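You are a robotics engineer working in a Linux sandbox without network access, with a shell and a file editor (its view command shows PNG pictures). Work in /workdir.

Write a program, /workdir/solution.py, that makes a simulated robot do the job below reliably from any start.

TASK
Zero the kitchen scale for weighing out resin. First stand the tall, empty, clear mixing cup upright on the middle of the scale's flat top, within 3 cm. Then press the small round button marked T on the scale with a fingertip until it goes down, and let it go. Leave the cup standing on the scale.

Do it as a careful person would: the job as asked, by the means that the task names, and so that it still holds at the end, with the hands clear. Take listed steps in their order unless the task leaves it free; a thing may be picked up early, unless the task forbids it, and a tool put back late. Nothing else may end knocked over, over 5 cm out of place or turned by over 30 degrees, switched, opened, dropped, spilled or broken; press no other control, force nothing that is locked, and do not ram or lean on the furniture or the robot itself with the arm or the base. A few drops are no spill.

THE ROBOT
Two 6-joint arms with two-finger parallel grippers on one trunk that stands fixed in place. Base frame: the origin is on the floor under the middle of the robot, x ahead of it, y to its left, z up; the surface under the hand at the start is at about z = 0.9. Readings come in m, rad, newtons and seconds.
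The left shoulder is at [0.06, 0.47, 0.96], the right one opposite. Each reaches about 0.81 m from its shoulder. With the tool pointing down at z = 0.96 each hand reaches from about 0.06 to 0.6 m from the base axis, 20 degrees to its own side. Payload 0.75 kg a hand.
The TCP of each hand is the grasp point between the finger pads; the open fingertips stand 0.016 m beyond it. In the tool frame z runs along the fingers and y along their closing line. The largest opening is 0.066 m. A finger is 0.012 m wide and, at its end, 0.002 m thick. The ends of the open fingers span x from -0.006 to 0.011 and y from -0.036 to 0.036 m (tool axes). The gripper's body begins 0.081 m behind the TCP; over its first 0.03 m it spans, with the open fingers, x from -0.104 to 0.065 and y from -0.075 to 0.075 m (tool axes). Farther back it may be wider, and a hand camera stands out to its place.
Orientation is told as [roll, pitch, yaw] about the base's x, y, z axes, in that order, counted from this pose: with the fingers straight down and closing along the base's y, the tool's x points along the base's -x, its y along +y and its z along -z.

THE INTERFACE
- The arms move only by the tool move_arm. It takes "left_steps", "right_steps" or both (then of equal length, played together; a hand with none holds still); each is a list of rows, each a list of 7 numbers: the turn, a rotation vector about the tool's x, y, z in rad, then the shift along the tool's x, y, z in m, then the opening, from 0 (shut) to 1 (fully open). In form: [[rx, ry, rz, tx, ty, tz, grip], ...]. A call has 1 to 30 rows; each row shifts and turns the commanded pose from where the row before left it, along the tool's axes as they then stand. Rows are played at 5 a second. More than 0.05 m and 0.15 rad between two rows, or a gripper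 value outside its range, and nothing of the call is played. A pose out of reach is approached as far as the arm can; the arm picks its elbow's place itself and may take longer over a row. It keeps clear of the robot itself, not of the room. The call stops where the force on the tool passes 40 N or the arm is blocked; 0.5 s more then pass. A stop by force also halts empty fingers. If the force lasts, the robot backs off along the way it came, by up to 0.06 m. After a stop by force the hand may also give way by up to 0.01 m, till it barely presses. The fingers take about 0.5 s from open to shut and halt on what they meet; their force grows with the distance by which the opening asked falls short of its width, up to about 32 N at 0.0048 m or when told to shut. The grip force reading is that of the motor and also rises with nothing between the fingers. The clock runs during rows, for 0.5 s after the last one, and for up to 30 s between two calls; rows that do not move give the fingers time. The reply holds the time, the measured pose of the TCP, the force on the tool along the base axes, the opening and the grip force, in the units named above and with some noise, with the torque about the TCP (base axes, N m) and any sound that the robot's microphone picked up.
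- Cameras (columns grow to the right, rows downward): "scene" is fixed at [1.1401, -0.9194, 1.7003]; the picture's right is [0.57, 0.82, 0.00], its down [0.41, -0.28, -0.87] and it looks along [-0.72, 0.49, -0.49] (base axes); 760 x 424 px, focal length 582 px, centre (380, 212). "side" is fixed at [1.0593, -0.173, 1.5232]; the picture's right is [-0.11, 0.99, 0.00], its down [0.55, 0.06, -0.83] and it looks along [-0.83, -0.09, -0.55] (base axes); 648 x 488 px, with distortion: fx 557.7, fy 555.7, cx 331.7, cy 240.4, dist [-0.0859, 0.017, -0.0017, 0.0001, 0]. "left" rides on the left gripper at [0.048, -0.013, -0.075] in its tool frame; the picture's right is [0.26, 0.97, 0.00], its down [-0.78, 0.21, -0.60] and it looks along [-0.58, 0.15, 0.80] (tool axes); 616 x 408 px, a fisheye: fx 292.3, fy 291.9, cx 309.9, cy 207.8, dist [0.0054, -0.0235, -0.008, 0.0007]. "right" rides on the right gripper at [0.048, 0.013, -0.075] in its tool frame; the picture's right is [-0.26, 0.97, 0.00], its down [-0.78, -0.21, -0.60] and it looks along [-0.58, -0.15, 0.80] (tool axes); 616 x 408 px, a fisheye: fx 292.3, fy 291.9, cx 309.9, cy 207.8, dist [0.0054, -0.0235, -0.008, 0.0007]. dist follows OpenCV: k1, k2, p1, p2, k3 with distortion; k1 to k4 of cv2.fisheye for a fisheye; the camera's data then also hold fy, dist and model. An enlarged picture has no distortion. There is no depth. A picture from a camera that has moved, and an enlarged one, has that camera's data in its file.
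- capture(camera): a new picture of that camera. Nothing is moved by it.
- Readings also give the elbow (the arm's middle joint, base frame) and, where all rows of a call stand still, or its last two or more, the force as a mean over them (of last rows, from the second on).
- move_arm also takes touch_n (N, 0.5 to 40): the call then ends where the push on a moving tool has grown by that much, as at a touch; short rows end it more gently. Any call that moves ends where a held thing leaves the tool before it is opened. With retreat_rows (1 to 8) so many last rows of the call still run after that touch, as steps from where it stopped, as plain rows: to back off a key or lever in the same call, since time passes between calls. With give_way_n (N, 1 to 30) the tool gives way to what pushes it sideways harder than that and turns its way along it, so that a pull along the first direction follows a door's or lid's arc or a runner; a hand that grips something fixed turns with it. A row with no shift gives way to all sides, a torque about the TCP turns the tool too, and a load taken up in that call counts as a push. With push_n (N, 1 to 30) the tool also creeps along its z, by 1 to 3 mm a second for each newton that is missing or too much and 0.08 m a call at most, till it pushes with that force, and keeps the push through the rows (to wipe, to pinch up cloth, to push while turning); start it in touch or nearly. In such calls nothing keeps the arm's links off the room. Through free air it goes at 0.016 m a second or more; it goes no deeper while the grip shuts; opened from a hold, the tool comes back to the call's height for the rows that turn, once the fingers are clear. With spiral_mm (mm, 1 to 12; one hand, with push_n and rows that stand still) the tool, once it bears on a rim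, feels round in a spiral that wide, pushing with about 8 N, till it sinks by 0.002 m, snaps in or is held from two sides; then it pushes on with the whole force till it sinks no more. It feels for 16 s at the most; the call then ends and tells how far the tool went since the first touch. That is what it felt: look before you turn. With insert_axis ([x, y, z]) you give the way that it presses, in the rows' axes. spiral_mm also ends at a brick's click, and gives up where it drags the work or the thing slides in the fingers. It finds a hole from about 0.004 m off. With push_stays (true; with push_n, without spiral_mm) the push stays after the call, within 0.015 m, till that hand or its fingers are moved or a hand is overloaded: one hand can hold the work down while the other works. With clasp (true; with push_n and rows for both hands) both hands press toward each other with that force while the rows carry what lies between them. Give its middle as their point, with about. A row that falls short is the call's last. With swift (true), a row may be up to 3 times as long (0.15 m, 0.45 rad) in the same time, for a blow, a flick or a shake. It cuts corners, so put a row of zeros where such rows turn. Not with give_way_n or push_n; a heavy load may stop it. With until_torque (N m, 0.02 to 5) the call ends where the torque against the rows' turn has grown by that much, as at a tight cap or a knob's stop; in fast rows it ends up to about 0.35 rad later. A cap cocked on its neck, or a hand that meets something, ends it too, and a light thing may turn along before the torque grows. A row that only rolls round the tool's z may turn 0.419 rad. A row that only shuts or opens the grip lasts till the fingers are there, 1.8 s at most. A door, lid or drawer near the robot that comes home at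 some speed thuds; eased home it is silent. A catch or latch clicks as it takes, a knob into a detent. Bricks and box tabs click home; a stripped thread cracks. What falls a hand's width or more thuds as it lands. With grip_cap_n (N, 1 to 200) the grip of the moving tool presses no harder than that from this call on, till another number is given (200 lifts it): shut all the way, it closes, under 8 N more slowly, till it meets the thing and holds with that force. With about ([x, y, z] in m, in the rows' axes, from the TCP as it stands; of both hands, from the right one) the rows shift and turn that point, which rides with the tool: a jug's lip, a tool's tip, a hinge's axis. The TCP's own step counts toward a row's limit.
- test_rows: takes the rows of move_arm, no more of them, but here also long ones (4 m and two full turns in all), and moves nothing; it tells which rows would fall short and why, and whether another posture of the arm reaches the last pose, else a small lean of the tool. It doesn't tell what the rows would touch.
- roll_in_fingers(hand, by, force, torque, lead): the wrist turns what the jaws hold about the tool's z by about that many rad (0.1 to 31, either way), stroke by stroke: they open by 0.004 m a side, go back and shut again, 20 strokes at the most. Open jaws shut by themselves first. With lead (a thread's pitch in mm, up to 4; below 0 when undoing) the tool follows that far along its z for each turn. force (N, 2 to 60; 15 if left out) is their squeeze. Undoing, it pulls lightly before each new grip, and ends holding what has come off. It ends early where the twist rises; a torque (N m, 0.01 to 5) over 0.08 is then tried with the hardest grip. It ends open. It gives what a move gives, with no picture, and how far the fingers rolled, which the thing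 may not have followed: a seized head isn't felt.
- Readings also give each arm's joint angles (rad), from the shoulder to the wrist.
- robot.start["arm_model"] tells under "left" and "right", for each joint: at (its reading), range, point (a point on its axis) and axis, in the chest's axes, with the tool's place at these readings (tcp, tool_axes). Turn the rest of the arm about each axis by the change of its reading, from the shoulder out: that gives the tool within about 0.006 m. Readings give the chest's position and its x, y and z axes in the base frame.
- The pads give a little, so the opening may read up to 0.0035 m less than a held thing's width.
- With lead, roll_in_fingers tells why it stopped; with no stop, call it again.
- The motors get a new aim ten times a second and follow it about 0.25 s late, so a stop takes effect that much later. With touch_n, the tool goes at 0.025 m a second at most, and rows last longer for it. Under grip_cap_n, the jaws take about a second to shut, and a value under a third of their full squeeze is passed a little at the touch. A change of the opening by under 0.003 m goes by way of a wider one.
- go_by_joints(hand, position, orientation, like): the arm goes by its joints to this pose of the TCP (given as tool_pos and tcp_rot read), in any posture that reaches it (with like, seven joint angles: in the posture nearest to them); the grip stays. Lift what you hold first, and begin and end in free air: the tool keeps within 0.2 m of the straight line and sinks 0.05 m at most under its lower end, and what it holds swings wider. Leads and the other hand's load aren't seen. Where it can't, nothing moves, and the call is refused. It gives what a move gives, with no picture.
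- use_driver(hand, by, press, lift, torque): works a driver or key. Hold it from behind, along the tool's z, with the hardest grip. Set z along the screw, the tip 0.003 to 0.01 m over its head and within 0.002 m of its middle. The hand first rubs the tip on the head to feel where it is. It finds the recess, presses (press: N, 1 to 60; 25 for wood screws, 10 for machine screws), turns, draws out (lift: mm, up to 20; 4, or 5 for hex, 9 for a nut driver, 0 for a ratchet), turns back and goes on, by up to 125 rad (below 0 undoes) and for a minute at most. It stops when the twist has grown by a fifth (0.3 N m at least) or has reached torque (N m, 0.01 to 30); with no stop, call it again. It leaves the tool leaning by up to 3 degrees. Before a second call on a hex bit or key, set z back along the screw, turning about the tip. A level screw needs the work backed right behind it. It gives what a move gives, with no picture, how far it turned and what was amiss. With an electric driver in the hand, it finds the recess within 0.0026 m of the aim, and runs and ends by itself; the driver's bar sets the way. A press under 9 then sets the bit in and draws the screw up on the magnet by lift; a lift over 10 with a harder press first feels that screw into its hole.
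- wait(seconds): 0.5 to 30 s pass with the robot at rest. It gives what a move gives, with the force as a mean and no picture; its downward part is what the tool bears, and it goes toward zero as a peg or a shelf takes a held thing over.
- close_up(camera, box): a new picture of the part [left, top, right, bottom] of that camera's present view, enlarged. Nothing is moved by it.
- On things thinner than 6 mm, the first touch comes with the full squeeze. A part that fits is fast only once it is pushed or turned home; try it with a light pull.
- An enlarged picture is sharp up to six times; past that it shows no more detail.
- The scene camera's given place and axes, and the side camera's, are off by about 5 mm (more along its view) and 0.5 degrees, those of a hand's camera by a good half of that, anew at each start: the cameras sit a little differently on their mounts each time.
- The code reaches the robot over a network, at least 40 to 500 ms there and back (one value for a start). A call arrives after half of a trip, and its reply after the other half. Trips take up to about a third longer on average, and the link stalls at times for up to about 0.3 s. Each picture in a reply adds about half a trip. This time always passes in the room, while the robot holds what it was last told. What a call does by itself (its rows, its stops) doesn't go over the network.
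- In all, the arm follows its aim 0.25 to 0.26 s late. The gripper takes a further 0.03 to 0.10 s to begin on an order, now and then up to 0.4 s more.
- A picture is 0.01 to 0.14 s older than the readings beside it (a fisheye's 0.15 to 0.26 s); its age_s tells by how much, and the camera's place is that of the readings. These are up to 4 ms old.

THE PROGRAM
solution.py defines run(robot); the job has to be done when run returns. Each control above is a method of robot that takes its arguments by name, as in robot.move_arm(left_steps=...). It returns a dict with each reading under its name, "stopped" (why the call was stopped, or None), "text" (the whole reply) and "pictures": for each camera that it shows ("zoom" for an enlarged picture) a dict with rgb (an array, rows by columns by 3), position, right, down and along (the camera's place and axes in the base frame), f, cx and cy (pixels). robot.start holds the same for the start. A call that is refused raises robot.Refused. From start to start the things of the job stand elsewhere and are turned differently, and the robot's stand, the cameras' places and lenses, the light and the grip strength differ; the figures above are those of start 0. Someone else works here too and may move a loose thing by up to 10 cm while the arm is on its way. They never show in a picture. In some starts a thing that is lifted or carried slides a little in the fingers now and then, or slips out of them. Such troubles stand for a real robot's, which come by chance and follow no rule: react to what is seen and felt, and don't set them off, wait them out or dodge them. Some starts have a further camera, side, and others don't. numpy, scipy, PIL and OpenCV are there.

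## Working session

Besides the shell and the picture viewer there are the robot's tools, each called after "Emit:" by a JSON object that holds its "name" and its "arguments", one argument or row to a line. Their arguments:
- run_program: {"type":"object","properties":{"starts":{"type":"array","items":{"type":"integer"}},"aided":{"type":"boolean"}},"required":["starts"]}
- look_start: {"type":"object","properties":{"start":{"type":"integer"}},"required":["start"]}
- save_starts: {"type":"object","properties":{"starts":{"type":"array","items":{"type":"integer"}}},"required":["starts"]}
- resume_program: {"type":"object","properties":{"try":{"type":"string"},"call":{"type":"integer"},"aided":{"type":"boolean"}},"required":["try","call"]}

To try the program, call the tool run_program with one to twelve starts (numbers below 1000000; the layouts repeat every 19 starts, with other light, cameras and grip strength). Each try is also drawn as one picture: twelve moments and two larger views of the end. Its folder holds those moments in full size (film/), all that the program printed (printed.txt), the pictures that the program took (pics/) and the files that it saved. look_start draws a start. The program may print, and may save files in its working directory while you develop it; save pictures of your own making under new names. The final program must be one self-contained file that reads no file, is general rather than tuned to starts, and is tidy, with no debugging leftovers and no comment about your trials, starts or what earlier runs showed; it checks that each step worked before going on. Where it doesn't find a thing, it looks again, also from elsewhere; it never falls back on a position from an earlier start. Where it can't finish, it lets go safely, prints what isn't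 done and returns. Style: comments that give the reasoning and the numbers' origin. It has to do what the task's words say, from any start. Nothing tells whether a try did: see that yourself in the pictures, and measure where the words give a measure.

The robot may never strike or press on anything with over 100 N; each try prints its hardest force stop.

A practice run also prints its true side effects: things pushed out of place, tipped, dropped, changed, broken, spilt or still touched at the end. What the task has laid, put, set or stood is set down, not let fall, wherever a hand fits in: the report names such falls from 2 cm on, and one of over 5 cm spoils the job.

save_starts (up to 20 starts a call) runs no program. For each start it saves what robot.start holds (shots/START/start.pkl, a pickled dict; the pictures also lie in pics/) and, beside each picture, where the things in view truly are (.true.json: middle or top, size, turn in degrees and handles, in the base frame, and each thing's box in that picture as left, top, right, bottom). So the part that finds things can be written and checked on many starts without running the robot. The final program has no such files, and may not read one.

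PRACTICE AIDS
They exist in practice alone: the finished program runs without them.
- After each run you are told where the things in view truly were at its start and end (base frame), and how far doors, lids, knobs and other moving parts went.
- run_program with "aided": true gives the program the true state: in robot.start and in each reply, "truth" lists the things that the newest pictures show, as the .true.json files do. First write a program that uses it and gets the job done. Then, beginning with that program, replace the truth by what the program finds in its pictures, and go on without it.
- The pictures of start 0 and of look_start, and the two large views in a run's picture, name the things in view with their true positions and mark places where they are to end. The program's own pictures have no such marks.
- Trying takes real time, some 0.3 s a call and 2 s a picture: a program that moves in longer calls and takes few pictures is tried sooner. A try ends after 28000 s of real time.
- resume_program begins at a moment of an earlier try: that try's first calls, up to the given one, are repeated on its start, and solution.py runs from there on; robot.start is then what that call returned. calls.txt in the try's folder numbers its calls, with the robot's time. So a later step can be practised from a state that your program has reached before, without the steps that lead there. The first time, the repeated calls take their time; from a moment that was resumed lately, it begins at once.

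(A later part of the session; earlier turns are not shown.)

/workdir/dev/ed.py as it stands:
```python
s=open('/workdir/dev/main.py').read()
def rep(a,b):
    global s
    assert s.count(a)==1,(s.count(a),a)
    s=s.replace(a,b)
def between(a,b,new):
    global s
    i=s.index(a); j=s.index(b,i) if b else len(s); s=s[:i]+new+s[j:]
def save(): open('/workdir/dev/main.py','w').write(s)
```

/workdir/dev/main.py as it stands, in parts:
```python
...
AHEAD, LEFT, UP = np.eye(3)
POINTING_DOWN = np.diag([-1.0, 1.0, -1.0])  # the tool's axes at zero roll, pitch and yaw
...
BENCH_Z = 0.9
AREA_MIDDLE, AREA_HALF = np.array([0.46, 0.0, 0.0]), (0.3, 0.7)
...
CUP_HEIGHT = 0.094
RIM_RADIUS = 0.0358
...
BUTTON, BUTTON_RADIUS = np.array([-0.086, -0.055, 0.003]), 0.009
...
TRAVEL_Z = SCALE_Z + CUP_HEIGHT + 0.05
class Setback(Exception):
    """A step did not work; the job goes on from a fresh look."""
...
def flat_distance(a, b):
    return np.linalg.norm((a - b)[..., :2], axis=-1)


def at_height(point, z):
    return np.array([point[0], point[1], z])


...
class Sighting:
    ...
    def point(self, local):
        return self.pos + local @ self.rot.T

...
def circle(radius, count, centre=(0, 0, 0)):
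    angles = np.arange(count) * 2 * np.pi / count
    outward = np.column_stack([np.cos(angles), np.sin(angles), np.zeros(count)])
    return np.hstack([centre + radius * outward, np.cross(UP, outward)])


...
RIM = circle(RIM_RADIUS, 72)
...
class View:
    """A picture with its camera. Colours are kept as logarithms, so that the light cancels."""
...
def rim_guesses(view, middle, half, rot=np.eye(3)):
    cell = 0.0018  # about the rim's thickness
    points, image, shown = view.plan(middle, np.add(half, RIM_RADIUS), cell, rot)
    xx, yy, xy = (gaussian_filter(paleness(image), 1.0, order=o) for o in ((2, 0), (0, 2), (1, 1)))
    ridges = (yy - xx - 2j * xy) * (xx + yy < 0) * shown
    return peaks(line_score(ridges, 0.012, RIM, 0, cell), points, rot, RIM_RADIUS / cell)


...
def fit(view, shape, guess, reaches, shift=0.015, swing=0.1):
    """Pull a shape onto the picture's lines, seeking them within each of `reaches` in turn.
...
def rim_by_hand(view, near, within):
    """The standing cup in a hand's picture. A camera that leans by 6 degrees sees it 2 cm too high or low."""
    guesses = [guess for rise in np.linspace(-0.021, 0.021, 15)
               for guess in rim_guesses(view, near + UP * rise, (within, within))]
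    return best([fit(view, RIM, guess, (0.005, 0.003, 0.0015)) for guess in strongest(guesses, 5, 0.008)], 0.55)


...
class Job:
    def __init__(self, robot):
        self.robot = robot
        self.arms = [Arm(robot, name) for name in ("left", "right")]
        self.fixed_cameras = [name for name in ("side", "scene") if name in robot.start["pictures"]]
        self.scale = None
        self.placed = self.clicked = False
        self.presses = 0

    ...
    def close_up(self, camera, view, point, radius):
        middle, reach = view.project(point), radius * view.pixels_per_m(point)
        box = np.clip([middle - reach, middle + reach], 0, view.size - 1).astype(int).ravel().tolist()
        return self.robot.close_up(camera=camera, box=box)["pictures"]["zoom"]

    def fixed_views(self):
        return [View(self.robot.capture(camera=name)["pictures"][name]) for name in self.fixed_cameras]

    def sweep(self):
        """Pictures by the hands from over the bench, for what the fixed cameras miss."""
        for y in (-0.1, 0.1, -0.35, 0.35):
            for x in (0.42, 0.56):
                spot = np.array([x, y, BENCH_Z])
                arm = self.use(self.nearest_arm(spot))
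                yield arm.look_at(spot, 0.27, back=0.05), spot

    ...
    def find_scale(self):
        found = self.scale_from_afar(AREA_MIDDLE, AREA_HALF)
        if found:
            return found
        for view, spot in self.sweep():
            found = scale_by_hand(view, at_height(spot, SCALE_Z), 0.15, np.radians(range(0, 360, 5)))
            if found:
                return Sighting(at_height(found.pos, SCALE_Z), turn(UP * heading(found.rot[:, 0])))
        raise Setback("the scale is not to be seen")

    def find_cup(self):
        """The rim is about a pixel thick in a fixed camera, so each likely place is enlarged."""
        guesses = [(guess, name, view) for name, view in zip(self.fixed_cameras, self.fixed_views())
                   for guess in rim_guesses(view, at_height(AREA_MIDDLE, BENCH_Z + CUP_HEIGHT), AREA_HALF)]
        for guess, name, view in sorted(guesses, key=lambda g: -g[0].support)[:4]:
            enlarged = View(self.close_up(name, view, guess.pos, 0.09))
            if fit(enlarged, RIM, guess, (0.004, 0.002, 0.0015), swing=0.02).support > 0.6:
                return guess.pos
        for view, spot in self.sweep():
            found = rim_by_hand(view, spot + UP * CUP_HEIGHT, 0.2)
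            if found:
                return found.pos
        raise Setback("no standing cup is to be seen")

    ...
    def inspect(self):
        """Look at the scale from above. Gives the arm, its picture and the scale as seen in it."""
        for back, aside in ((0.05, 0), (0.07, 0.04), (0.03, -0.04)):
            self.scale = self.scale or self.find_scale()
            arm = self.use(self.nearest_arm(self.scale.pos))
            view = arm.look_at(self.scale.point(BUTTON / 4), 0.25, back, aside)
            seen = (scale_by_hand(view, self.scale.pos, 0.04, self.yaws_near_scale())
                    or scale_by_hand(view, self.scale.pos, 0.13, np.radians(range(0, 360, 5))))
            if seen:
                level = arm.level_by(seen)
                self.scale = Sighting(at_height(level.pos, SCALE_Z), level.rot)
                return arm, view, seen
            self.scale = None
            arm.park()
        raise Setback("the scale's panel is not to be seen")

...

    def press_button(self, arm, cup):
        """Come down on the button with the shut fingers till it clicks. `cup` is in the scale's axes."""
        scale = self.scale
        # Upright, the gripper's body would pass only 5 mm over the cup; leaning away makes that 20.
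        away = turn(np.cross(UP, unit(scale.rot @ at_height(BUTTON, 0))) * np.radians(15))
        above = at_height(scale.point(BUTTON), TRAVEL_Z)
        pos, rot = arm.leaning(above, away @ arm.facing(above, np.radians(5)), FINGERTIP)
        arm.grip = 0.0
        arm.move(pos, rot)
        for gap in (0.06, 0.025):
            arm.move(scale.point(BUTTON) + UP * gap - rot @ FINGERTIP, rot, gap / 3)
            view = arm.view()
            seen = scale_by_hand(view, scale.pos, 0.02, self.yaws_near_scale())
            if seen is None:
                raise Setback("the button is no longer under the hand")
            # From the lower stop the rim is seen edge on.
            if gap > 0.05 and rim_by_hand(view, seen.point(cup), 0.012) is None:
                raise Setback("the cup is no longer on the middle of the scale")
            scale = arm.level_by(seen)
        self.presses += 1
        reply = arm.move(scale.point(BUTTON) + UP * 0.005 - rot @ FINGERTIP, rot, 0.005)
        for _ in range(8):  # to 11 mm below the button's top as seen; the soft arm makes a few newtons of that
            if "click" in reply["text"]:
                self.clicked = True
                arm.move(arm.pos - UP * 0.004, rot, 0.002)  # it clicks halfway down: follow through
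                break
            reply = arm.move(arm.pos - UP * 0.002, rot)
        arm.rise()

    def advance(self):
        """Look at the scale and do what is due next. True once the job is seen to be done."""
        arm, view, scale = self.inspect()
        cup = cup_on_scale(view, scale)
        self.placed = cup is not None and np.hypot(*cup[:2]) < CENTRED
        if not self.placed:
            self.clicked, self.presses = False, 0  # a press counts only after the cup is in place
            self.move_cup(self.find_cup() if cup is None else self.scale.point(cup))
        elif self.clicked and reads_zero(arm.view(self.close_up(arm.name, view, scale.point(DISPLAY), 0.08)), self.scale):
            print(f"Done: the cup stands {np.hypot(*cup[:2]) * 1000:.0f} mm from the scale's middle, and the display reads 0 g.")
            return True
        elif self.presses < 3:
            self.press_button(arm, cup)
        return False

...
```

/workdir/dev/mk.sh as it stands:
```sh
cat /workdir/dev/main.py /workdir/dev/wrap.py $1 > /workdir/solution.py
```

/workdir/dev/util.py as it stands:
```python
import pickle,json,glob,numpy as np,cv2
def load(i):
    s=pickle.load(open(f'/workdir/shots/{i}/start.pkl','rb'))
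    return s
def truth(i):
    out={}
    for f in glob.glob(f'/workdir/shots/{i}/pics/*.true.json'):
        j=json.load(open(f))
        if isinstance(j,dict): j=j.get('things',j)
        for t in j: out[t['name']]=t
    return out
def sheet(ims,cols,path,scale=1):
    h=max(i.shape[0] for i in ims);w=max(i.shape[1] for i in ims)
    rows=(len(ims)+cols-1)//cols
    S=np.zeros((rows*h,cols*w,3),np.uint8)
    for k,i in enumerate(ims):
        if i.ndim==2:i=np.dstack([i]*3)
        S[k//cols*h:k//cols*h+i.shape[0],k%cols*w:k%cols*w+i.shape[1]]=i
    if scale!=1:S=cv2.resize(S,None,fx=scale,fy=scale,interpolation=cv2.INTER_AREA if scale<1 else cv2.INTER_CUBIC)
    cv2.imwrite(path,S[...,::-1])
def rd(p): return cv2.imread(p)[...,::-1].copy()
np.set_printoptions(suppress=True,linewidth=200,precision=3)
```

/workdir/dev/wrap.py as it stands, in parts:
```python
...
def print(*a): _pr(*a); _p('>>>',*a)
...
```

View /workdir/dev/a.png

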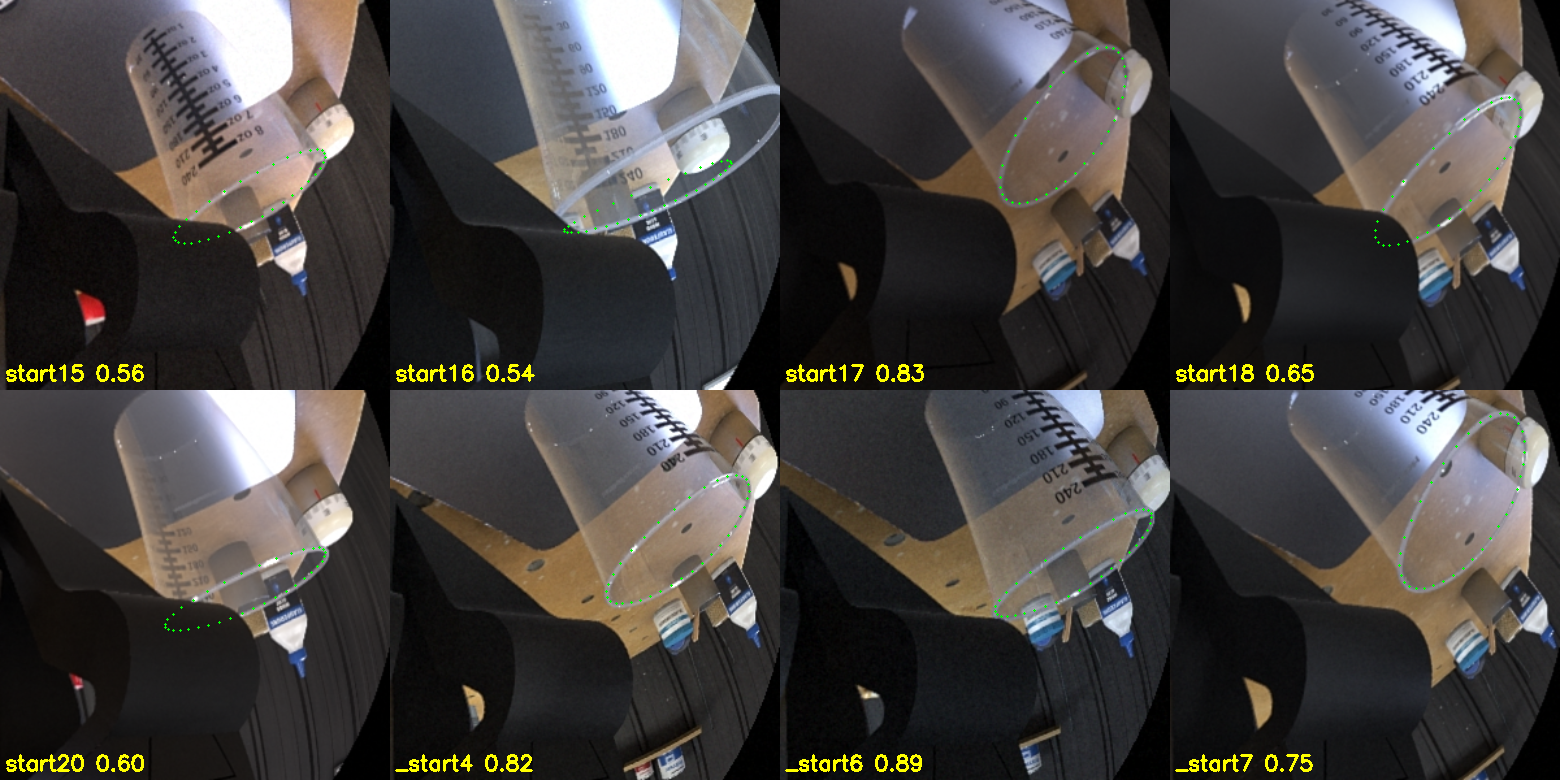

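```bash
cd /workdir/dev && cat > ed4.py <<'E'
from ed import *
rep("""        self.fixed_cameras = [name for name in ("side", "scene") if name in robot.start["pictures"]]""",
"""        pictures = robot.start["pictures"]
        self.fixed_cameras = {name: View(pictures[name]) for name in ("side", "scene") if name in pictures}""")
between("    def find_cup(","        for view, spot in self.sweep():\n            found = rim_by_hand",'''    def rim_from_afar(self, camera, near, within):
        """The rim is about a pixel thick in a fixed camera, so it is sought in an enlarged picture."""
        view = View(self.close_up(camera, self.fixed_cameras[camera], near, within + 2 * RIM_RADIUS))
        return next((guess.pos for guess in rim_guesses(view, near, (within, within))
                     if fit(view, RIM, guess, (0.004, 0.002, 0.0015), swing=0.02).support > 0.6), None)

    def find_cup(self):
        guesses = [(guess, name) for name, view in zip(self.fixed_cameras, self.fixed_views())
                   for guess in rim_guesses(view, at_height(AREA_MIDDLE, BENCH_Z + CUP_HEIGHT), AREA_HALF)]
        for guess, camera in sorted(guesses, key=lambda g: -g[0].support)[:4]:
            if (found := self.rim_from_afar(camera, guess.pos, 0.02)) is not None:
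                return found
''')
rep("    def press_button(self",'''    def watch_cup(self, cup):
        """Note where each fixed camera sees the cup. Gives a check that fails once one sees it elsewhere."""
        noted = {camera: self.rim_from_afar(camera, cup, 0.04) for camera in self.fixed_cameras}

        def check():
            for camera, before in noted.items():
                now = None if before is None else self.rim_from_afar(camera, before, 0.1)
                if now is not None and flat_distance(now, before) > 0.01:
                    raise Setback("the cup was moved")

        return check

    def press_button(self''')
rep("till it clicks. `cup` is in the scale's axes.","till it clicks.")
rep("""        scale = self.scale
        # Upright""","""        scale, check_cup = self.scale, self.watch_cup(cup)
        # Upright""")
rep("""        for gap in (0.06, 0.025):
""","""        for gap in (0.06, 0.025):
            check_cup()
""")
rep("""            # From the lower stop the rim is seen edge on.
            if gap > 0.05 and rim_by_hand(view, seen.point(cup), 0.012) is None:
                raise Setback("the cup is no longer on the middle of the scale")
""","")
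rep("        self.presses += 1\n","        check_cup()\n        self.presses += 1\n")
rep("self.press_button(arm, cup)","self.press_button(arm, self.scale.point(cup))")
rep("above = at_height(scale.point(BUTTON), TRAVEL_Z)","above = scale.point(BUTTON) + UP * (CUP_HEIGHT + 0.02)")
save()
E
python3 ed4.py && sh mk.sh && python3 -c "import main"; cat > slide.py <<'E'
from util import *; import sys
from main import *
for d in sorted(glob.glob('/workdir/runs/'+sys.argv[1])):
    try: L,F=pickle.load(open(d+'/log.pkl','rb'))
    except Exception: continue
    out=[];cur=[]
    for n,k,r in L:
        if n!='move_arm': continue
        h='left' if 'left_steps' in k else 'right'; c={t['name']:t for t in r.get('truth',[])}.get('mixing cup')
        if k[h+'_steps'][-1][-1]==0 and r[h+'_width']>0.0005:
            if c:
                R=Rotation.from_euler('xyz',r[h+'_tcp_rot']).as_matrix()@POINTING_DOWN
                cur.append(np.r_[R.T@(np.array(c['centre'])-r[h+'_tool_pos'])*1000,c['tilt'],np.degrees(np.arccos(-R[2,2]))])
        elif cur: cur=np.array(cur); out.append('d%s tilt%d lean%d'%(np.ptp(cur[:,:3],axis=0).round().astype(int),cur[:,3].max(),cur[0,4])); cur=[]
    print(d.split('/')[-1],*out)
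E
python3 slide.py '01[23]*'
```

```text
012_start10 d[4 3 4] tilt6 lean12 d[2 4 4] tilt4 lean23
012_start11 d[3 4 2] tilt4 lean28 d[3 1 1] tilt2 lean26
012_start12 d[1 3 2] tilt3 lean25 d[1 2 2] tilt3 lean35
012_start13 d[2 1 1] tilt1 lean25
012_start14 d[3 4 4] tilt6 lean32
012_start15 d[4 6 9] tilt7 lean30 d[4 2 1] tilt2 lean25
012_start2 d[1 5 4] tilt6 lean18 d[1 6 5] tilt3 lean29
012_start4 d[1 3 3] tilt6 lean17 d[2 4 2] tilt5 lean17
012_start5 d[5 4 5] tilt5 lean22 d[1 2 3] tilt5 lean17
012_start6 d[1 2 1] tilt2 lean24
012_start7 d[2 3 3] tilt6 lean29
012_start9 d[1 2 2] tilt4 lean17 d[1 4 3] tilt5 lean24
013_start15 d[1 4 4] tilt6 lean36 d[4 3 1] tilt3 lean25
013_start16 d[1 2 2] tilt2 lean27 d[3 1 3] tilt2 lean27 d[2 1 2] tilt2 lean22
013_start17 d[2 5 1] tilt1 lean32
013_start18 d[1 3 4] tilt5 lean14 d[2 2 3] tilt5 lean26
013_start20 d[1 3 3] tilt5 lean26 d[2 3 3] tilt5 lean28
013_start4 d[2 3 3] tilt6 lean25
013_start6 d[1 3 1] tilt1 lean32
013_start7 d[2 4 2] tilt5 lean15 d[2 5 3] tilt5 lean16
```

Emit:
{"name": "run_program", "arguments": {
  "starts": [16,21,22,24,25,26,27,28,29,30],
  "aided": true
}}

```text
start 16: the program ran to its end; ended at 115 s after 80 calls; force stops 0; side effects: none; picture: runs/014_start16/film.png
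truly, at the start (base frame, m): mixing cup middle [0.544, -0.111, 0.947], turned 68.0 degrees; kitchen scale pan top [0.52, 0.111, 0.918], turned -86.0 degrees; kitchen scale tare button middle [0.42, 0.049, 0.919], slid to -0.0 (shut 0.0, open 0.002); kitchen scale middle [0.502, 0.11, 0.909], turned -86.0 degrees; tools drawer middle [0.463, -0.806, 0.746], slid to 0.0 (shut 0.0, open 0.33); dial middle [0.682, 0.24, 0.948], turned to 0.0 degrees (shut 0.0, open 355.0); putty plug middle [0.729, -0.845, 1.007], turned -90.0 degrees; kitchen timer middle [0.682, 0.24, 0.917], turned -75.0 degrees; vase middle [0.729, -0.845, 0.96], turned -90.0 degrees
truly, at the end (base frame, m): mixing cup middle [0.505, 0.11, 0.965], turned 109.0 degrees; kitchen scale pan top [0.52, 0.111, 0.918], turned -86.0 degrees; kitchen scale tare button middle [0.42, 0.049, 0.919], slid to -0.0 (shut 0.0, open 0.002); tape drawer middle [0.463, -0.411, 0.746], slid to 0.0 (shut 0.0, open 0.33)
truly, parts that move: kitchen scale tare button slides from 0 (shut) to 2 (open) mm: -0 at the start, -0 to 2 on the way, -0 at the end; tools drawer slides from 0 (shut) to 330 (open) mm: 0 at the start, 0 to 0 on the way, 0 at the end; dial turns from 0 (shut) to 355 (open) degrees: 0 at the start, 0 to 0 on the way, 0 at the end; tape drawer slides from 0 (shut) to 330 (open) mm: 0 at the start, 0 to 0 on the way, 0 at the end; cups drawer slides from 0 (shut) to 330 (open) mm: 0 at the start, 0 to 0 on the way, 0 at the end
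Done: the cup stands 2 mm from the scale's middle, and the display reads 0 g.

start 21: the program ran to its end; ended at 131 s after 94 calls; force stops 0; side effects: none; picture: runs/014_start21/film.png
truly, at the start (base frame, m): mixing cup middle [0.52, -0.104, 0.947], turned -149.0 degrees; kitchen scale pan top [0.511, 0.111, 0.918], turned -86.0 degrees; kitchen scale tare button middle [0.411, 0.049, 0.919], slid to -0.0 (shut 0.0, open 0.002); kitchen scale middle [0.493, 0.11, 0.909], turned -86.0 degrees; tools drawer middle [0.463, -0.806, 0.746], slid to 0.0 (shut 0.0, open 0.33); putty plug middle [0.729, -0.845, 1.007], turned -90.0 degrees; cups drawer middle [0.464, -0.016, 0.746], slid to 0.0 (shut 0.0, open 0.33); vase middle [0.729, -0.845, 0.96], turned -90.0 degrees
truly, at the end (base frame, m): mixing cup middle [0.493, 0.11, 0.965], turned -102.0 degrees; kitchen scale pan top [0.511, 0.111, 0.918], turned -86.0 degrees; kitchen scale tare button middle [0.411, 0.049, 0.919], slid to -0.0 (shut 0.0, open 0.002); tape drawer middle [0.463, -0.411, 0.746], slid to 0.0 (shut 0.0, open 0.33)
truly, parts that move: kitchen scale tare button slides from 0 (shut) to 2 (open) mm: -0 at the start, -0 to 2 on the way, -0 at the end; tools drawer slides from 0 (shut) to 330 (open) mm: 0 at the start, 0 to 0 on the way, 0 at the end; cups drawer slides from 0 (shut) to 330 (open) mm: 0 at the start, 0 to 0 on the way, 0 at the end; tape drawer slides from 0 (shut) to 330 (open) mm: 0 at the start, 0 to 0 on the way, 0 at the end; dial turns from 0 (shut) to 355 (open) degrees: 0 at the start, 0 to 0 on the way, 0 at the end
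Looking again: the cup is no longer under the hand.
Done: the cup stands 1 mm from the scale's middle, and the display reads 0 g.

start 22: the program ran to its end; ended at 104 s after 76 calls; force stops 0; side effects: none; picture: runs/014_start22/film.png
truly, at the start (base frame, m): mixing cup middle [0.559, -0.153, 0.947], turned 64.0 degrees; kitchen scale pan top [0.406, 0.061, 0.918], turned -86.0 degrees; kitchen scale tare button middle [0.306, -0.001, 0.919], slid to -0.0 (shut 0.0, open 0.002); kitchen scale middle [0.388, 0.06, 0.909], turned -86.0 degrees; dial middle [0.568, 0.19, 0.948], turned to 0.0 degrees (shut 0.0, open 355.0); kitchen timer middle [0.568, 0.19, 0.917], turned -75.0 degrees; tools drawer middle [0.463, -0.856, 0.746], slid to 0.0 (shut 0.0, open 0.33); cups drawer middle [0.464, -0.066, 0.746], slid to 0.0 (shut 0.0, open 0.33)
truly, at the end (base frame, m): mixing cup middle [0.387, 0.066, 0.965], turned 88.0 degrees; kitchen scale pan top [0.406, 0.061, 0.918], turned -86.0 degrees; kitchen scale tare button middle [0.306, -0.001, 0.919], slid to -0.0 (shut 0.0, open 0.002); tape drawer middle [0.463, -0.461, 0.746], slid to 0.0 (shut 0.0, open 0.33); dial middle [0.568, 0.19, 0.948], turned to 0.0 degrees (shut 0.0, open 355.0)
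truly, parts that move: kitchen scale tare button slides from 0 (shut) to 2 (open) mm: -0 at the start, -0 to 2 on the way, -0 at the end; dial turns from 0 (shut) to 355 (open) degrees: 0 at the start, 0 to 0 on the way, 0 at the end; tools drawer slides from 0 (shut) to 330 (open) mm: 0 at the start, 0 to 0 on the way, 0 at the end; cups drawer slides from 0 (shut) to 330 (open) mm: 0 at the start, 0 to 0 on the way, 0 at the end; tape drawer slides from 0 (shut) to 330 (open) mm: 0 at the start, 0 to 0 on the way, 0 at the end
Looking again: the cup is no longer under the hand.
Done: the cup stands 8 mm from the scale's middle, and the display reads 0 g.

start 24: the program ran to its end; ended at 141 s after 92 calls; force stops 0; side effects: none; picture: runs/014_start24/film.png
truly, at the start (base frame, m): mixing cup middle [0.501, -0.04, 0.947], turned -90.0 degrees; kitchen scale pan top [0.439, 0.161, 0.918], turned -86.0 degrees; kitchen scale tare button middle [0.339, 0.099, 0.919], slid to -0.0 (shut 0.0, open 0.002); kitchen scale middle [0.421, 0.16, 0.909], turned -86.0 degrees; dial middle [0.601, 0.29, 0.948], turned to 0.0 degrees (shut 0.0, open 355.0); kitchen timer middle [0.601, 0.29, 0.917], turned -75.0 degrees; tools drawer middle [0.514, -0.756, 0.746], slid to 0.0 (shut 0.0, open 0.33); cups drawer middle [0.514, 0.034, 0.746], slid to 0.0 (shut 0.0, open 0.33); putty plug middle [0.78, -0.794, 1.007], turned -90.0 degrees; vase middle [0.78, -0.794, 0.96], turned -90.0 degrees
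truly, at the end (base frame, m): mixing cup middle [0.423, 0.159, 0.965], turned -39.0 degrees; kitchen scale pan top [0.439, 0.161, 0.918], turned -86.0 degrees; kitchen scale tare button middle [0.339, 0.099, 0.919], slid to -0.0 (shut 0.0, open 0.002); kitchen scale middle [0.421, 0.16, 0.909], turned -86.0 degrees; dial middle [0.601, 0.29, 0.948], turned to 0.0 degrees (shut 0.0, open 355.0); kitchen timer middle [0.601, 0.29, 0.917], turned -75.0 degrees
truly, parts that move: kitchen scale tare button slides from 0 (shut) to 2 (open) mm: -0 at the start, -0 to 2 on the way, -0 at the end; dial turns from 0 (shut) to 355 (open) degrees: 0 at the start, 0 to 0 on the way, 0 at the end; tools drawer slides from 0 (shut) to 330 (open) mm: 0 at the start, 0 to 0 on the way, 0 at the end; cups drawer slides from 0 (shut) to 330 (open) mm: 0 at the start, 0 to 0 on the way, 0 at the end; tape drawer slides from 0 (shut) to 330 (open) mm: 0 at the start, 0 to 0 on the way, 0 at the end
Looking again: the cup is no longer under the hand.
Done: the cup stands 1 mm from the scale's middle, and the display reads 0 g.

start 25: the program ran to its end; ended at 91 s after 60 calls; force stops 0; side effects: none; picture: runs/014_start25/film.png
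truly, at the start (base frame, m): mixing cup middle [0.536, -0.151, 0.947], turned -85.0 degrees; kitchen scale pan top [0.404, 0.061, 0.918], turned -86.0 degrees; kitchen scale tare button middle [0.304, -0.001, 0.919], slid to -0.0 (shut 0.0, open 0.002); kitchen scale middle [0.386, 0.06, 0.909], turned -86.0 degrees; dial middle [0.566, 0.19, 0.948], turned to 0.0 degrees (shut 0.0, open 355.0); kitchen timer middle [0.566, 0.19, 0.917], turned -75.0 degrees; cups drawer middle [0.464, -0.066, 0.746], slid to 0.0 (shut 0.0, open 0.33)
truly, at the end (base frame, m): mixing cup middle [0.388, 0.063, 0.965], turned -61.0 degrees; kitchen scale pan top [0.404, 0.061, 0.918], turned -86.0 degrees; kitchen scale tare button middle [0.304, -0.001, 0.919], slid to -0.0 (shut 0.0, open 0.002); tape drawer middle [0.463, -0.461, 0.746], slid to 0.0 (shut 0.0, open 0.33); dial middle [0.566, 0.19, 0.948], turned to 0.0 degrees (shut 0.0, open 355.0)
truly, parts that move: kitchen scale tare button slides from 0 (shut) to 2 (open) mm: -0 at the start, -0 to 2 on the way, -0 at the end; dial turns from 0 (shut) to 355 (open) degrees: 0 at the start, 0 to 0 on the way, 0 at the end; cups drawer slides from 0 (shut) to 330 (open) mm: 0 at the start, 0 to 0 on the way, 0 at the end; tape drawer slides from 0 (shut) to 330 (open) mm: 0 at the start, 0 to 0 on the way, 0 at the end
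Done: the cup stands 5 mm from the scale's middle, and the display reads 0 g.

start 26: the program ran to its end; ended at 124 s after 83 calls; force stops 0; side effects: none; picture: runs/014_start26/film.png
truly, at the start (base frame, m): mixing cup middle [0.422, -0.09, 0.947], turned -90.0 degrees; kitchen scale pan top [0.36, 0.111, 0.918], turned -86.0 degrees; kitchen scale tare button middle [0.26, 0.049, 0.919], slid to -0.0 (shut 0.0, open 0.002); kitchen scale middle [0.342, 0.11, 0.909], turned -86.0 degrees; dial middle [0.522, 0.24, 0.948], turned to 0.0 degrees (shut 0.0, open 355.0); kitchen timer middle [0.522, 0.24, 0.917], turned -75.0 degrees; cups drawer middle [0.464, -0.016, 0.746], slid to 0.0 (shut 0.0, open 0.33)
truly, at the end (base frame, m): mixing cup middle [0.341, 0.106, 0.965], turned -66.0 degrees; kitchen scale pan top [0.36, 0.111, 0.918], turned -86.0 degrees; kitchen scale tare button middle [0.26, 0.049, 0.919], slid to -0.0 (shut 0.0, open 0.002); dial middle [0.522, 0.24, 0.948], turned to 0.0 degrees (shut 0.0, open 355.0); kitchen timer middle [0.522, 0.24, 0.917], turned -75.0 degrees; kitchen scale middle [0.342, 0.11, 0.909], turned -86.0 degrees; tape drawer middle [0.463, -0.411, 0.746], slid to 0.0 (shut 0.0, open 0.33)
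truly, parts that move: kitchen scale tare button slides from 0 (shut) to 2 (open) mm: -0 at the start, -0 to 2 on the way, -0 at the end; dial turns from 0 (shut) to 355 (open) degrees: 0 at the start, 0 to 0 on the way, 0 at the end; cups drawer slides from 0 (shut) to 330 (open) mm: 0 at the start, 0 to 0 on the way, 0 at the end; tape drawer slides from 0 (shut) to 330 (open) mm: 0 at the start, 0 to 0 on the way, 0 at the end
Done: the cup stands 4 mm from the scale's middle, and the display reads 0 g.

start 27: the program ran to its end; ended at 128 s after 93 calls; force stops 0; side effects: none; picture: runs/014_start27/film.png
truly, at the start (base frame, m): mixing cup middle [0.464, -0.04, 0.947], turned -90.0 degrees; kitchen scale pan top [0.402, 0.161, 0.918], turned -86.0 degrees; kitchen scale tare button middle [0.302, 0.099, 0.919], slid to -0.0 (shut 0.0, open 0.002); kitchen scale middle [0.384, 0.16, 0.909], turned -86.0 degrees; dial middle [0.564, 0.29, 0.948], turned to 0.0 degrees (shut 0.0, open 355.0); kitchen timer middle [0.564, 0.29, 0.917], turned -75.0 degrees; cups drawer middle [0.464, 0.034, 0.746], slid to 0.0 (shut 0.0, open 0.33)
truly, at the end (base frame, m): mixing cup middle [0.387, 0.158, 0.965], turned -70.0 degrees; kitchen scale pan top [0.402, 0.161, 0.918], turned -86.0 degrees; kitchen scale tare button middle [0.302, 0.099, 0.919], slid to -0.0 (shut 0.0, open 0.002); dial middle [0.564, 0.29, 0.948], turned to 0.0 degrees (shut 0.0, open 355.0); kitchen scale middle [0.384, 0.16, 0.909], turned -86.0 degrees; kitchen timer middle [0.564, 0.29, 0.917], turned -75.0 degrees; tape drawer middle [0.463, -0.361, 0.746], slid to 0.0 (shut 0.0, open 0.33)
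truly, parts that move: kitchen scale tare button slides from 0 (shut) to 2 (open) mm: -0 at the start, -0 to 2 on the way, -0 at the end; dial turns from 0 (shut) to 355 (open) degrees: 0 at the start, 0 to 0 on the way, 0 at the end; cups drawer slides from 0 (shut) to 330 (open) mm: 0 at the start, 0 to 0 on the way, 0 at the end; tape drawer slides from 0 (shut) to 330 (open) mm: 0 at the start, 0 to 0 on the way, 0 at the end
Looking again: the cup is no longer under the hand.
Done: the cup stands 2 mm from the scale's middle, and the display reads 0 g.

start 28: the program ran to its end; ended at 107 s after 83 calls; force stops 0; side effects: none; picture: runs/014_start28/film.png
truly, at the start (base frame, m): mixing cup middle [0.501, -0.09, 0.947], turned -90.0 degrees; kitchen scale pan top [0.439, 0.111, 0.918], turned -86.0 degrees; kitchen scale tare button middle [0.339, 0.049, 0.919], slid to -0.0 (shut 0.0, open 0.002); kitchen scale middle [0.421, 0.11, 0.909], turned -86.0 degrees; dial middle [0.601, 0.24, 0.948], turned to 0.0 degrees (shut 0.0, open 355.0); tools drawer middle [0.513, -0.806, 0.746], slid to 0.0 (shut 0.0, open 0.33); kitchen timer middle [0.601, 0.24, 0.917], turned -75.0 degrees
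truly, at the end (base frame, m): mixing cup middle [0.42, 0.107, 0.965], turned -58.0 degrees; kitchen scale pan top [0.439, 0.111, 0.918], turned -86.0 degrees; kitchen scale tare button middle [0.339, 0.049, 0.919], slid to -0.0 (shut 0.0, open 0.002); dial middle [0.601, 0.24, 0.948], turned to 0.0 degrees (shut 0.0, open 355.0); kitchen scale middle [0.421, 0.11, 0.909], turned -86.0 degrees
truly, parts that move: kitchen scale tare button slides from 0 (shut) to 2 (open) mm: -0 at the start, -0 to 2 on the way, -0 at the end; dial turns from 0 (shut) to 355 (open) degrees: 0 at the start, 0 to 0 on the way, 0 at the end; tools drawer slides from 0 (shut) to 330 (open) mm: 0 at the start, 0 to 0 on the way, 0 at the end; cups drawer slides from 0 (shut) to 330 (open) mm: 0 at the start, 0 to 0 on the way, 0 at the end; tape drawer slides from 0 (shut) to 330 (open) mm: 0 at the start, 0 to 0 on the way, 0 at the end
Done: the cup stands 4 mm from the scale's middle, and the display reads 0 g.

start 29: the program ran to its end; ended at 143 s after 83 calls; force stops 0; side effects: none; picture: runs/014_start29/film.png
truly, at the start (base frame, m): mixing cup middle [0.499, -0.09, 0.947], turned -90.0 degrees; kitchen scale pan top [0.437, 0.111, 0.918], turned -86.0 degrees; kitchen scale tare button middle [0.337, 0.049, 0.919], slid to -0.0 (shut 0.0, open 0.002); kitchen scale middle [0.419, 0.11, 0.909], turned -86.0 degrees; dial middle [0.599, 0.24, 0.948], turned to 0.0 degrees (shut 0.0, open 355.0); kitchen timer middle [0.599, 0.24, 0.917], turned -75.0 degrees; tools drawer middle [0.514, -0.806, 0.746], slid to 0.0 (shut 0.0, open 0.33)
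truly, at the end (base frame, m): mixing cup middle [0.419, 0.107, 0.965], turned -64.0 degrees; kitchen scale pan top [0.437, 0.111, 0.918], turned -86.0 degrees; kitchen scale tare button middle [0.337, 0.049, 0.919], slid to -0.0 (shut 0.0, open 0.002); dial middle [0.599, 0.24, 0.948], turned to 0.0 degrees (shut 0.0, open 355.0); kitchen scale middle [0.419, 0.11, 0.909], turned -86.0 degrees; kitchen timer middle [0.599, 0.24, 0.917], turned -75.0 degrees
truly, parts that move: kitchen scale tare button slides from 0 (shut) to 2 (open) mm: -0 at the start, -0 to 2 on the way, -0 at the end; dial turns from 0 (shut) to 355 (open) degrees: 0 at the start, 0 to 0 on the way, 0 at the end; tools drawer slides from 0 (shut) to 330 (open) mm: 0 at the start, 0 to 0 on the way, 0 at the end; cups drawer slides from 0 (shut) to 330 (open) mm: 0 at the start, 0 to 0 on the way, 0 at the end
Done: the cup stands 2 mm from the scale's middle, and the display reads 0 g.

start 30: the program ran to its end; ended at 94 s after 75 calls; force stops 0; side effects: none; picture: runs/014_start30/film.png
truly, at the start (base frame, m): mixing cup middle [0.542, -0.052, 0.947], turned 160.0 degrees; kitchen scale pan top [0.527, 0.161, 0.918], turned -86.0 degrees; kitchen scale tare button middle [0.427, 0.099, 0.919], slid to -0.0 (shut 0.0, open 0.002); kitchen scale middle [0.509, 0.16, 0.909], turned -86.0 degrees; tools drawer middle [0.463, -0.756, 0.746], slid to 0.0 (shut 0.0, open 0.33); putty plug middle [0.729, -0.795, 1.007], turned -90.0 degrees; vase middle [0.729, -0.795, 0.96], turned -90.0 degrees; dial middle [0.689, 0.29, 0.948], turned to 0.0 degrees (shut 0.0, open 355.0); cups drawer middle [0.464, 0.034, 0.746], slid to 0.0 (shut 0.0, open 0.33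); carpenter pencil middle [0.598, -1.009, 0.904], turned -122.0 degrees
truly, at the end (base frame, m): mixing cup middle [0.506, 0.16, 0.965], turned 161.0 degrees; kitchen scale pan top [0.527, 0.161, 0.918], turned -86.0 degrees; kitchen scale tare button middle [0.427, 0.099, 0.919], slid to -0.0 (shut 0.0, open 0.002); tape drawer middle [0.463, -0.361, 0.746], slid to 0.0 (shut 0.0, open 0.33); kitchen scale middle [0.509, 0.16, 0.909], turned -86.0 degrees
truly, parts that move: kitchen scale tare button slides from 0 (shut) to 2 (open) mm: -0 at the start, -0 to 2 on the way, -0 at the end; tools drawer slides from 0 (shut) to 330 (open) mm: 0 at the start, 0 to 0 on the way, 0 at the end; dial turns from 0 (shut) to 355 (open) degrees: 0 at the start, 0 to 0 on the way, 0 at the end; cups drawer slides from 0 (shut) to 330 (open) mm: 0 at the start, 0 to 0 on the way, 0 at the end; tape drawer slides from 0 (shut) to 330 (open) mm: 0 at the start, 0 to 0 on the way, 0 at the end
Looking again: the cup is no longer under the hand.
Done: the cup stands 5 mm from the scale's middle, and the display reads 0 g.
```

```bash
cd /workdir/dev && cat > moves.py <<'E'
# jumps of the cup while no hand holds it
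from util import *; import sys
for d in sorted(sum((glob.glob('/workdir/runs/'+a) for a in sys.argv[1:]),[])):
    try: L,F=pickle.load(open(d+'/log.pkl','rb'))
    except Exception: continue
    last=None; held=False; tp={}
    for i,(n,k,r) in enumerate(L):
        if n!='move_arm': continue
        h='left' if 'left_steps' in k else 'right'; c={t['name']:t for t in r.get('truth',[])}.get('mixing cup')
        now=k[h+'_steps'][-1][-1]==0 and r[h+'_width']>0.0005
        if c:
            p=np.array(c['centre'])
            if last is not None and not now and np.linalg.norm(p-last)>0.006:
                print(d.split('/')[-1],i,h[0],last,'->',p,'by',round(np.linalg.norm(p-last),3),'tilt',c['tilt'],'hand',np.round([np.linalg.norm(tp.get(h,p)-last),np.linalg.norm(r[h+'_tool_pos']-last)],3),'stretch',round(min(np.hypot(p[0]-.06,p[1]-s) for s in(.47,-.47)),3))
            last=p
        tp[h]=np.array(r[h+'_tool_pos'])
E
python3 moves.py '009*' '01*'; python3 slide.py '014*'; cat > wat.py <<'E'
from util import *; import sys
ims=[]
for d in sorted(glob.glob('/workdir/runs/'+sys.argv[1])):
    L,F=pickle.load(open(d+'/log.pkl','rb')); o={'side':[],'scene':[]}; last={}
    for i,(n,k,r) in enumerate(L):
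        if n=='close_up' and k['camera'] in o:
            f=max((f for f in F if f[0]==i and f[1]=='RIM'),key=lambda f:f[2]); o[k['camera']].append(round(float(f[2]),2))
            im=r['pictures']['zoom']['rgb'].copy()
            for q in f[3][::3]: cv2.circle(im,(int(q[0]),int(q[1])),2,(0,255,0),-1)
            last[k['camera']]=cv2.resize(im,(280,280),interpolation=cv2.INTER_AREA)
    print(d[-7:],o); ims+=list(last.values())
sheet(ims[:20],5,'a.png')
E
python3 wat.py '014*'
```

```text
009_start0 14 r [ 0.529 -0.157  0.947] -> [ 0.62  -0.16   0.947] by 0.091 tilt 0 hand [0.196 0.103] stretch 0.64
009_start0 43 r [0.363 0.062 0.974] -> [0.364 0.062 0.965] by 0.009 tilt 0 hand [0.058 0.058] stretch 0.509
010_start0 14 r [ 0.529 -0.157  0.947] -> [ 0.485 -0.133  0.947] by 0.05 tilt 0 hand [0.194 0.103] stretch 0.542
010_start1 51 l [0.504 0.108 0.966] -> [0.491 0.115 0.965] by 0.015 tilt 0 hand [0.062 0.062] stretch 0.558
012_start4 37 l [0.347 0.061 0.965] -> [0.399 0.094 0.965] by 0.062 tilt 0 hand [0.212 0.155] stretch 0.506
012_start7 25 r [0.341 0.107 0.986] -> [0.344 0.109 0.965] by 0.021 tilt 0 hand [0.052 0.05 ] stretch 0.459
013_start16 63 l [0.508 0.108 0.965] -> [0.447 0.118 0.965] by 0.062 tilt 0 hand [0.16 0.12] stretch 0.523
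013_start17 16 r [ 0.44  -0.04   0.947] -> [0.474 0.009 0.947] by 0.06 tilt 0 hand [0.19  0.103] stretch 0.62
013_start17 18 r [0.474 0.009 0.947] -> [0.486 0.027 0.947] by 0.022 tilt 0 hand [0.132 0.162] stretch 0.615
013_start7 40 l [ 0.377 -0.041  0.947] -> [ 0.313 -0.015  0.947] by 0.069 tilt 0 hand [0.189 0.106] stretch 0.521
014_start21 16 r [ 0.52  -0.104  0.947] -> [ 0.588 -0.142  0.947] by 0.078 tilt 0 hand [0.195 0.107] stretch 0.622
014_start22 18 r [ 0.559 -0.153  0.947] -> [ 0.618 -0.108  0.947] by 0.074 tilt 0 hand [0.197 0.106] stretch 0.665
014_start24 40 l [0.428 0.008 0.947] -> [ 0.361 -0.016  0.947] by 0.071 tilt 0 hand [0.179 0.104] stretch 0.545
014_start27 16 r [ 0.464 -0.04   0.947] -> [ 0.451 -0.099  0.947] by 0.06 tilt 0 hand [0.19  0.102] stretch 0.539
014_start27 18 r [ 0.451 -0.099  0.947] -> [ 0.449 -0.108  0.947] by 0.009 tilt 0 hand [0.1   0.136] stretch 0.531
014_start28 33 r [0.417 0.133 0.968] -> [0.409 0.133 0.965] by 0.009 tilt 0 hand [0.068 0.067] stretch 0.485
014_start30 16 r [ 0.542 -0.052  0.947] -> [0.486 0.017 0.947] by 0.089 tilt 0 hand [0.188 0.11 ] stretch 0.622
014_start16 d[2 2 1] tilt3 lean27 d[3 2 4] tilt3 lean27
014_start21 d[1 1 2] tilt2 lean32 d[4 5 2] tilt1 lean25
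014_start22 d[1 1 1] tilt3 lean41
014_start24 d[2 4 4] tilt6 lean29 d[2 3 3] tilt5 lean19
014_start25 d[1 2 1] tilt1 lean32
014_start26 d[3 4 3] tilt5 lean14 d[3 4 3] tilt5 lean27
014_start27 d[3 4 3] tilt5 lean18 d[3 6 2] tilt4 lean29
014_start28 d[3 5 4] tilt7 lean46 d[1 4 3] tilt5 lean15
014_start29 d[2 3 3] tilt3 lean20 d[2 2 3] tilt4 lean25
014_start30 d[3 3 3] tilt5 lean34
start16 {'side': [1.0, 0.19], 'scene': [1.0, 0.62, 0.38, 0.75]}
start21 {'side': [0.33], 'scene': [0.99, 0.99, 0.99, 0.99, 0.99, 0.97]}
start22 {'side': [1.0, 0.79, 0.62, 0.51], 'scene': [1.0, 1.0, 0.99, 0.99, 0.99, 0.99]}
start24 {'side': [1.0, 0.33], 'scene': [0.99, 0.99, 1.0, 1.0, 1.0]}
start25 {'side': [0.92, 0.83, 0.83, 0.85], 'scene': [1.0, 0.85, 0.97, 0.99, 1.0]}
start26 {'side': [0.92, 0.99, 0.99, 0.99, 0.99], 'scene': [0.65, 0.61, 0.61, 0.62]}
start27 {'side': [1.0, 0.99, 0.99, 0.99], 'scene': [1.0, 1.0, 1.0, 0.99, 0.97, 0.99]}
start28 {'side': [0.99, 0.99, 0.94, 0.57, 0.67], 'scene': [0.65, 0.74, 0.72, 0.71]}
start29 {'side': [0.36], 'scene': [0.94, 1.0, 0.99, 0.99, 0.99]}
start30 {'side': [1.0, 1.0, 0.68, 0.32, 0.75], 'scene': [1.0, 1.0, 0.79, 0.79, 0.79]}
```

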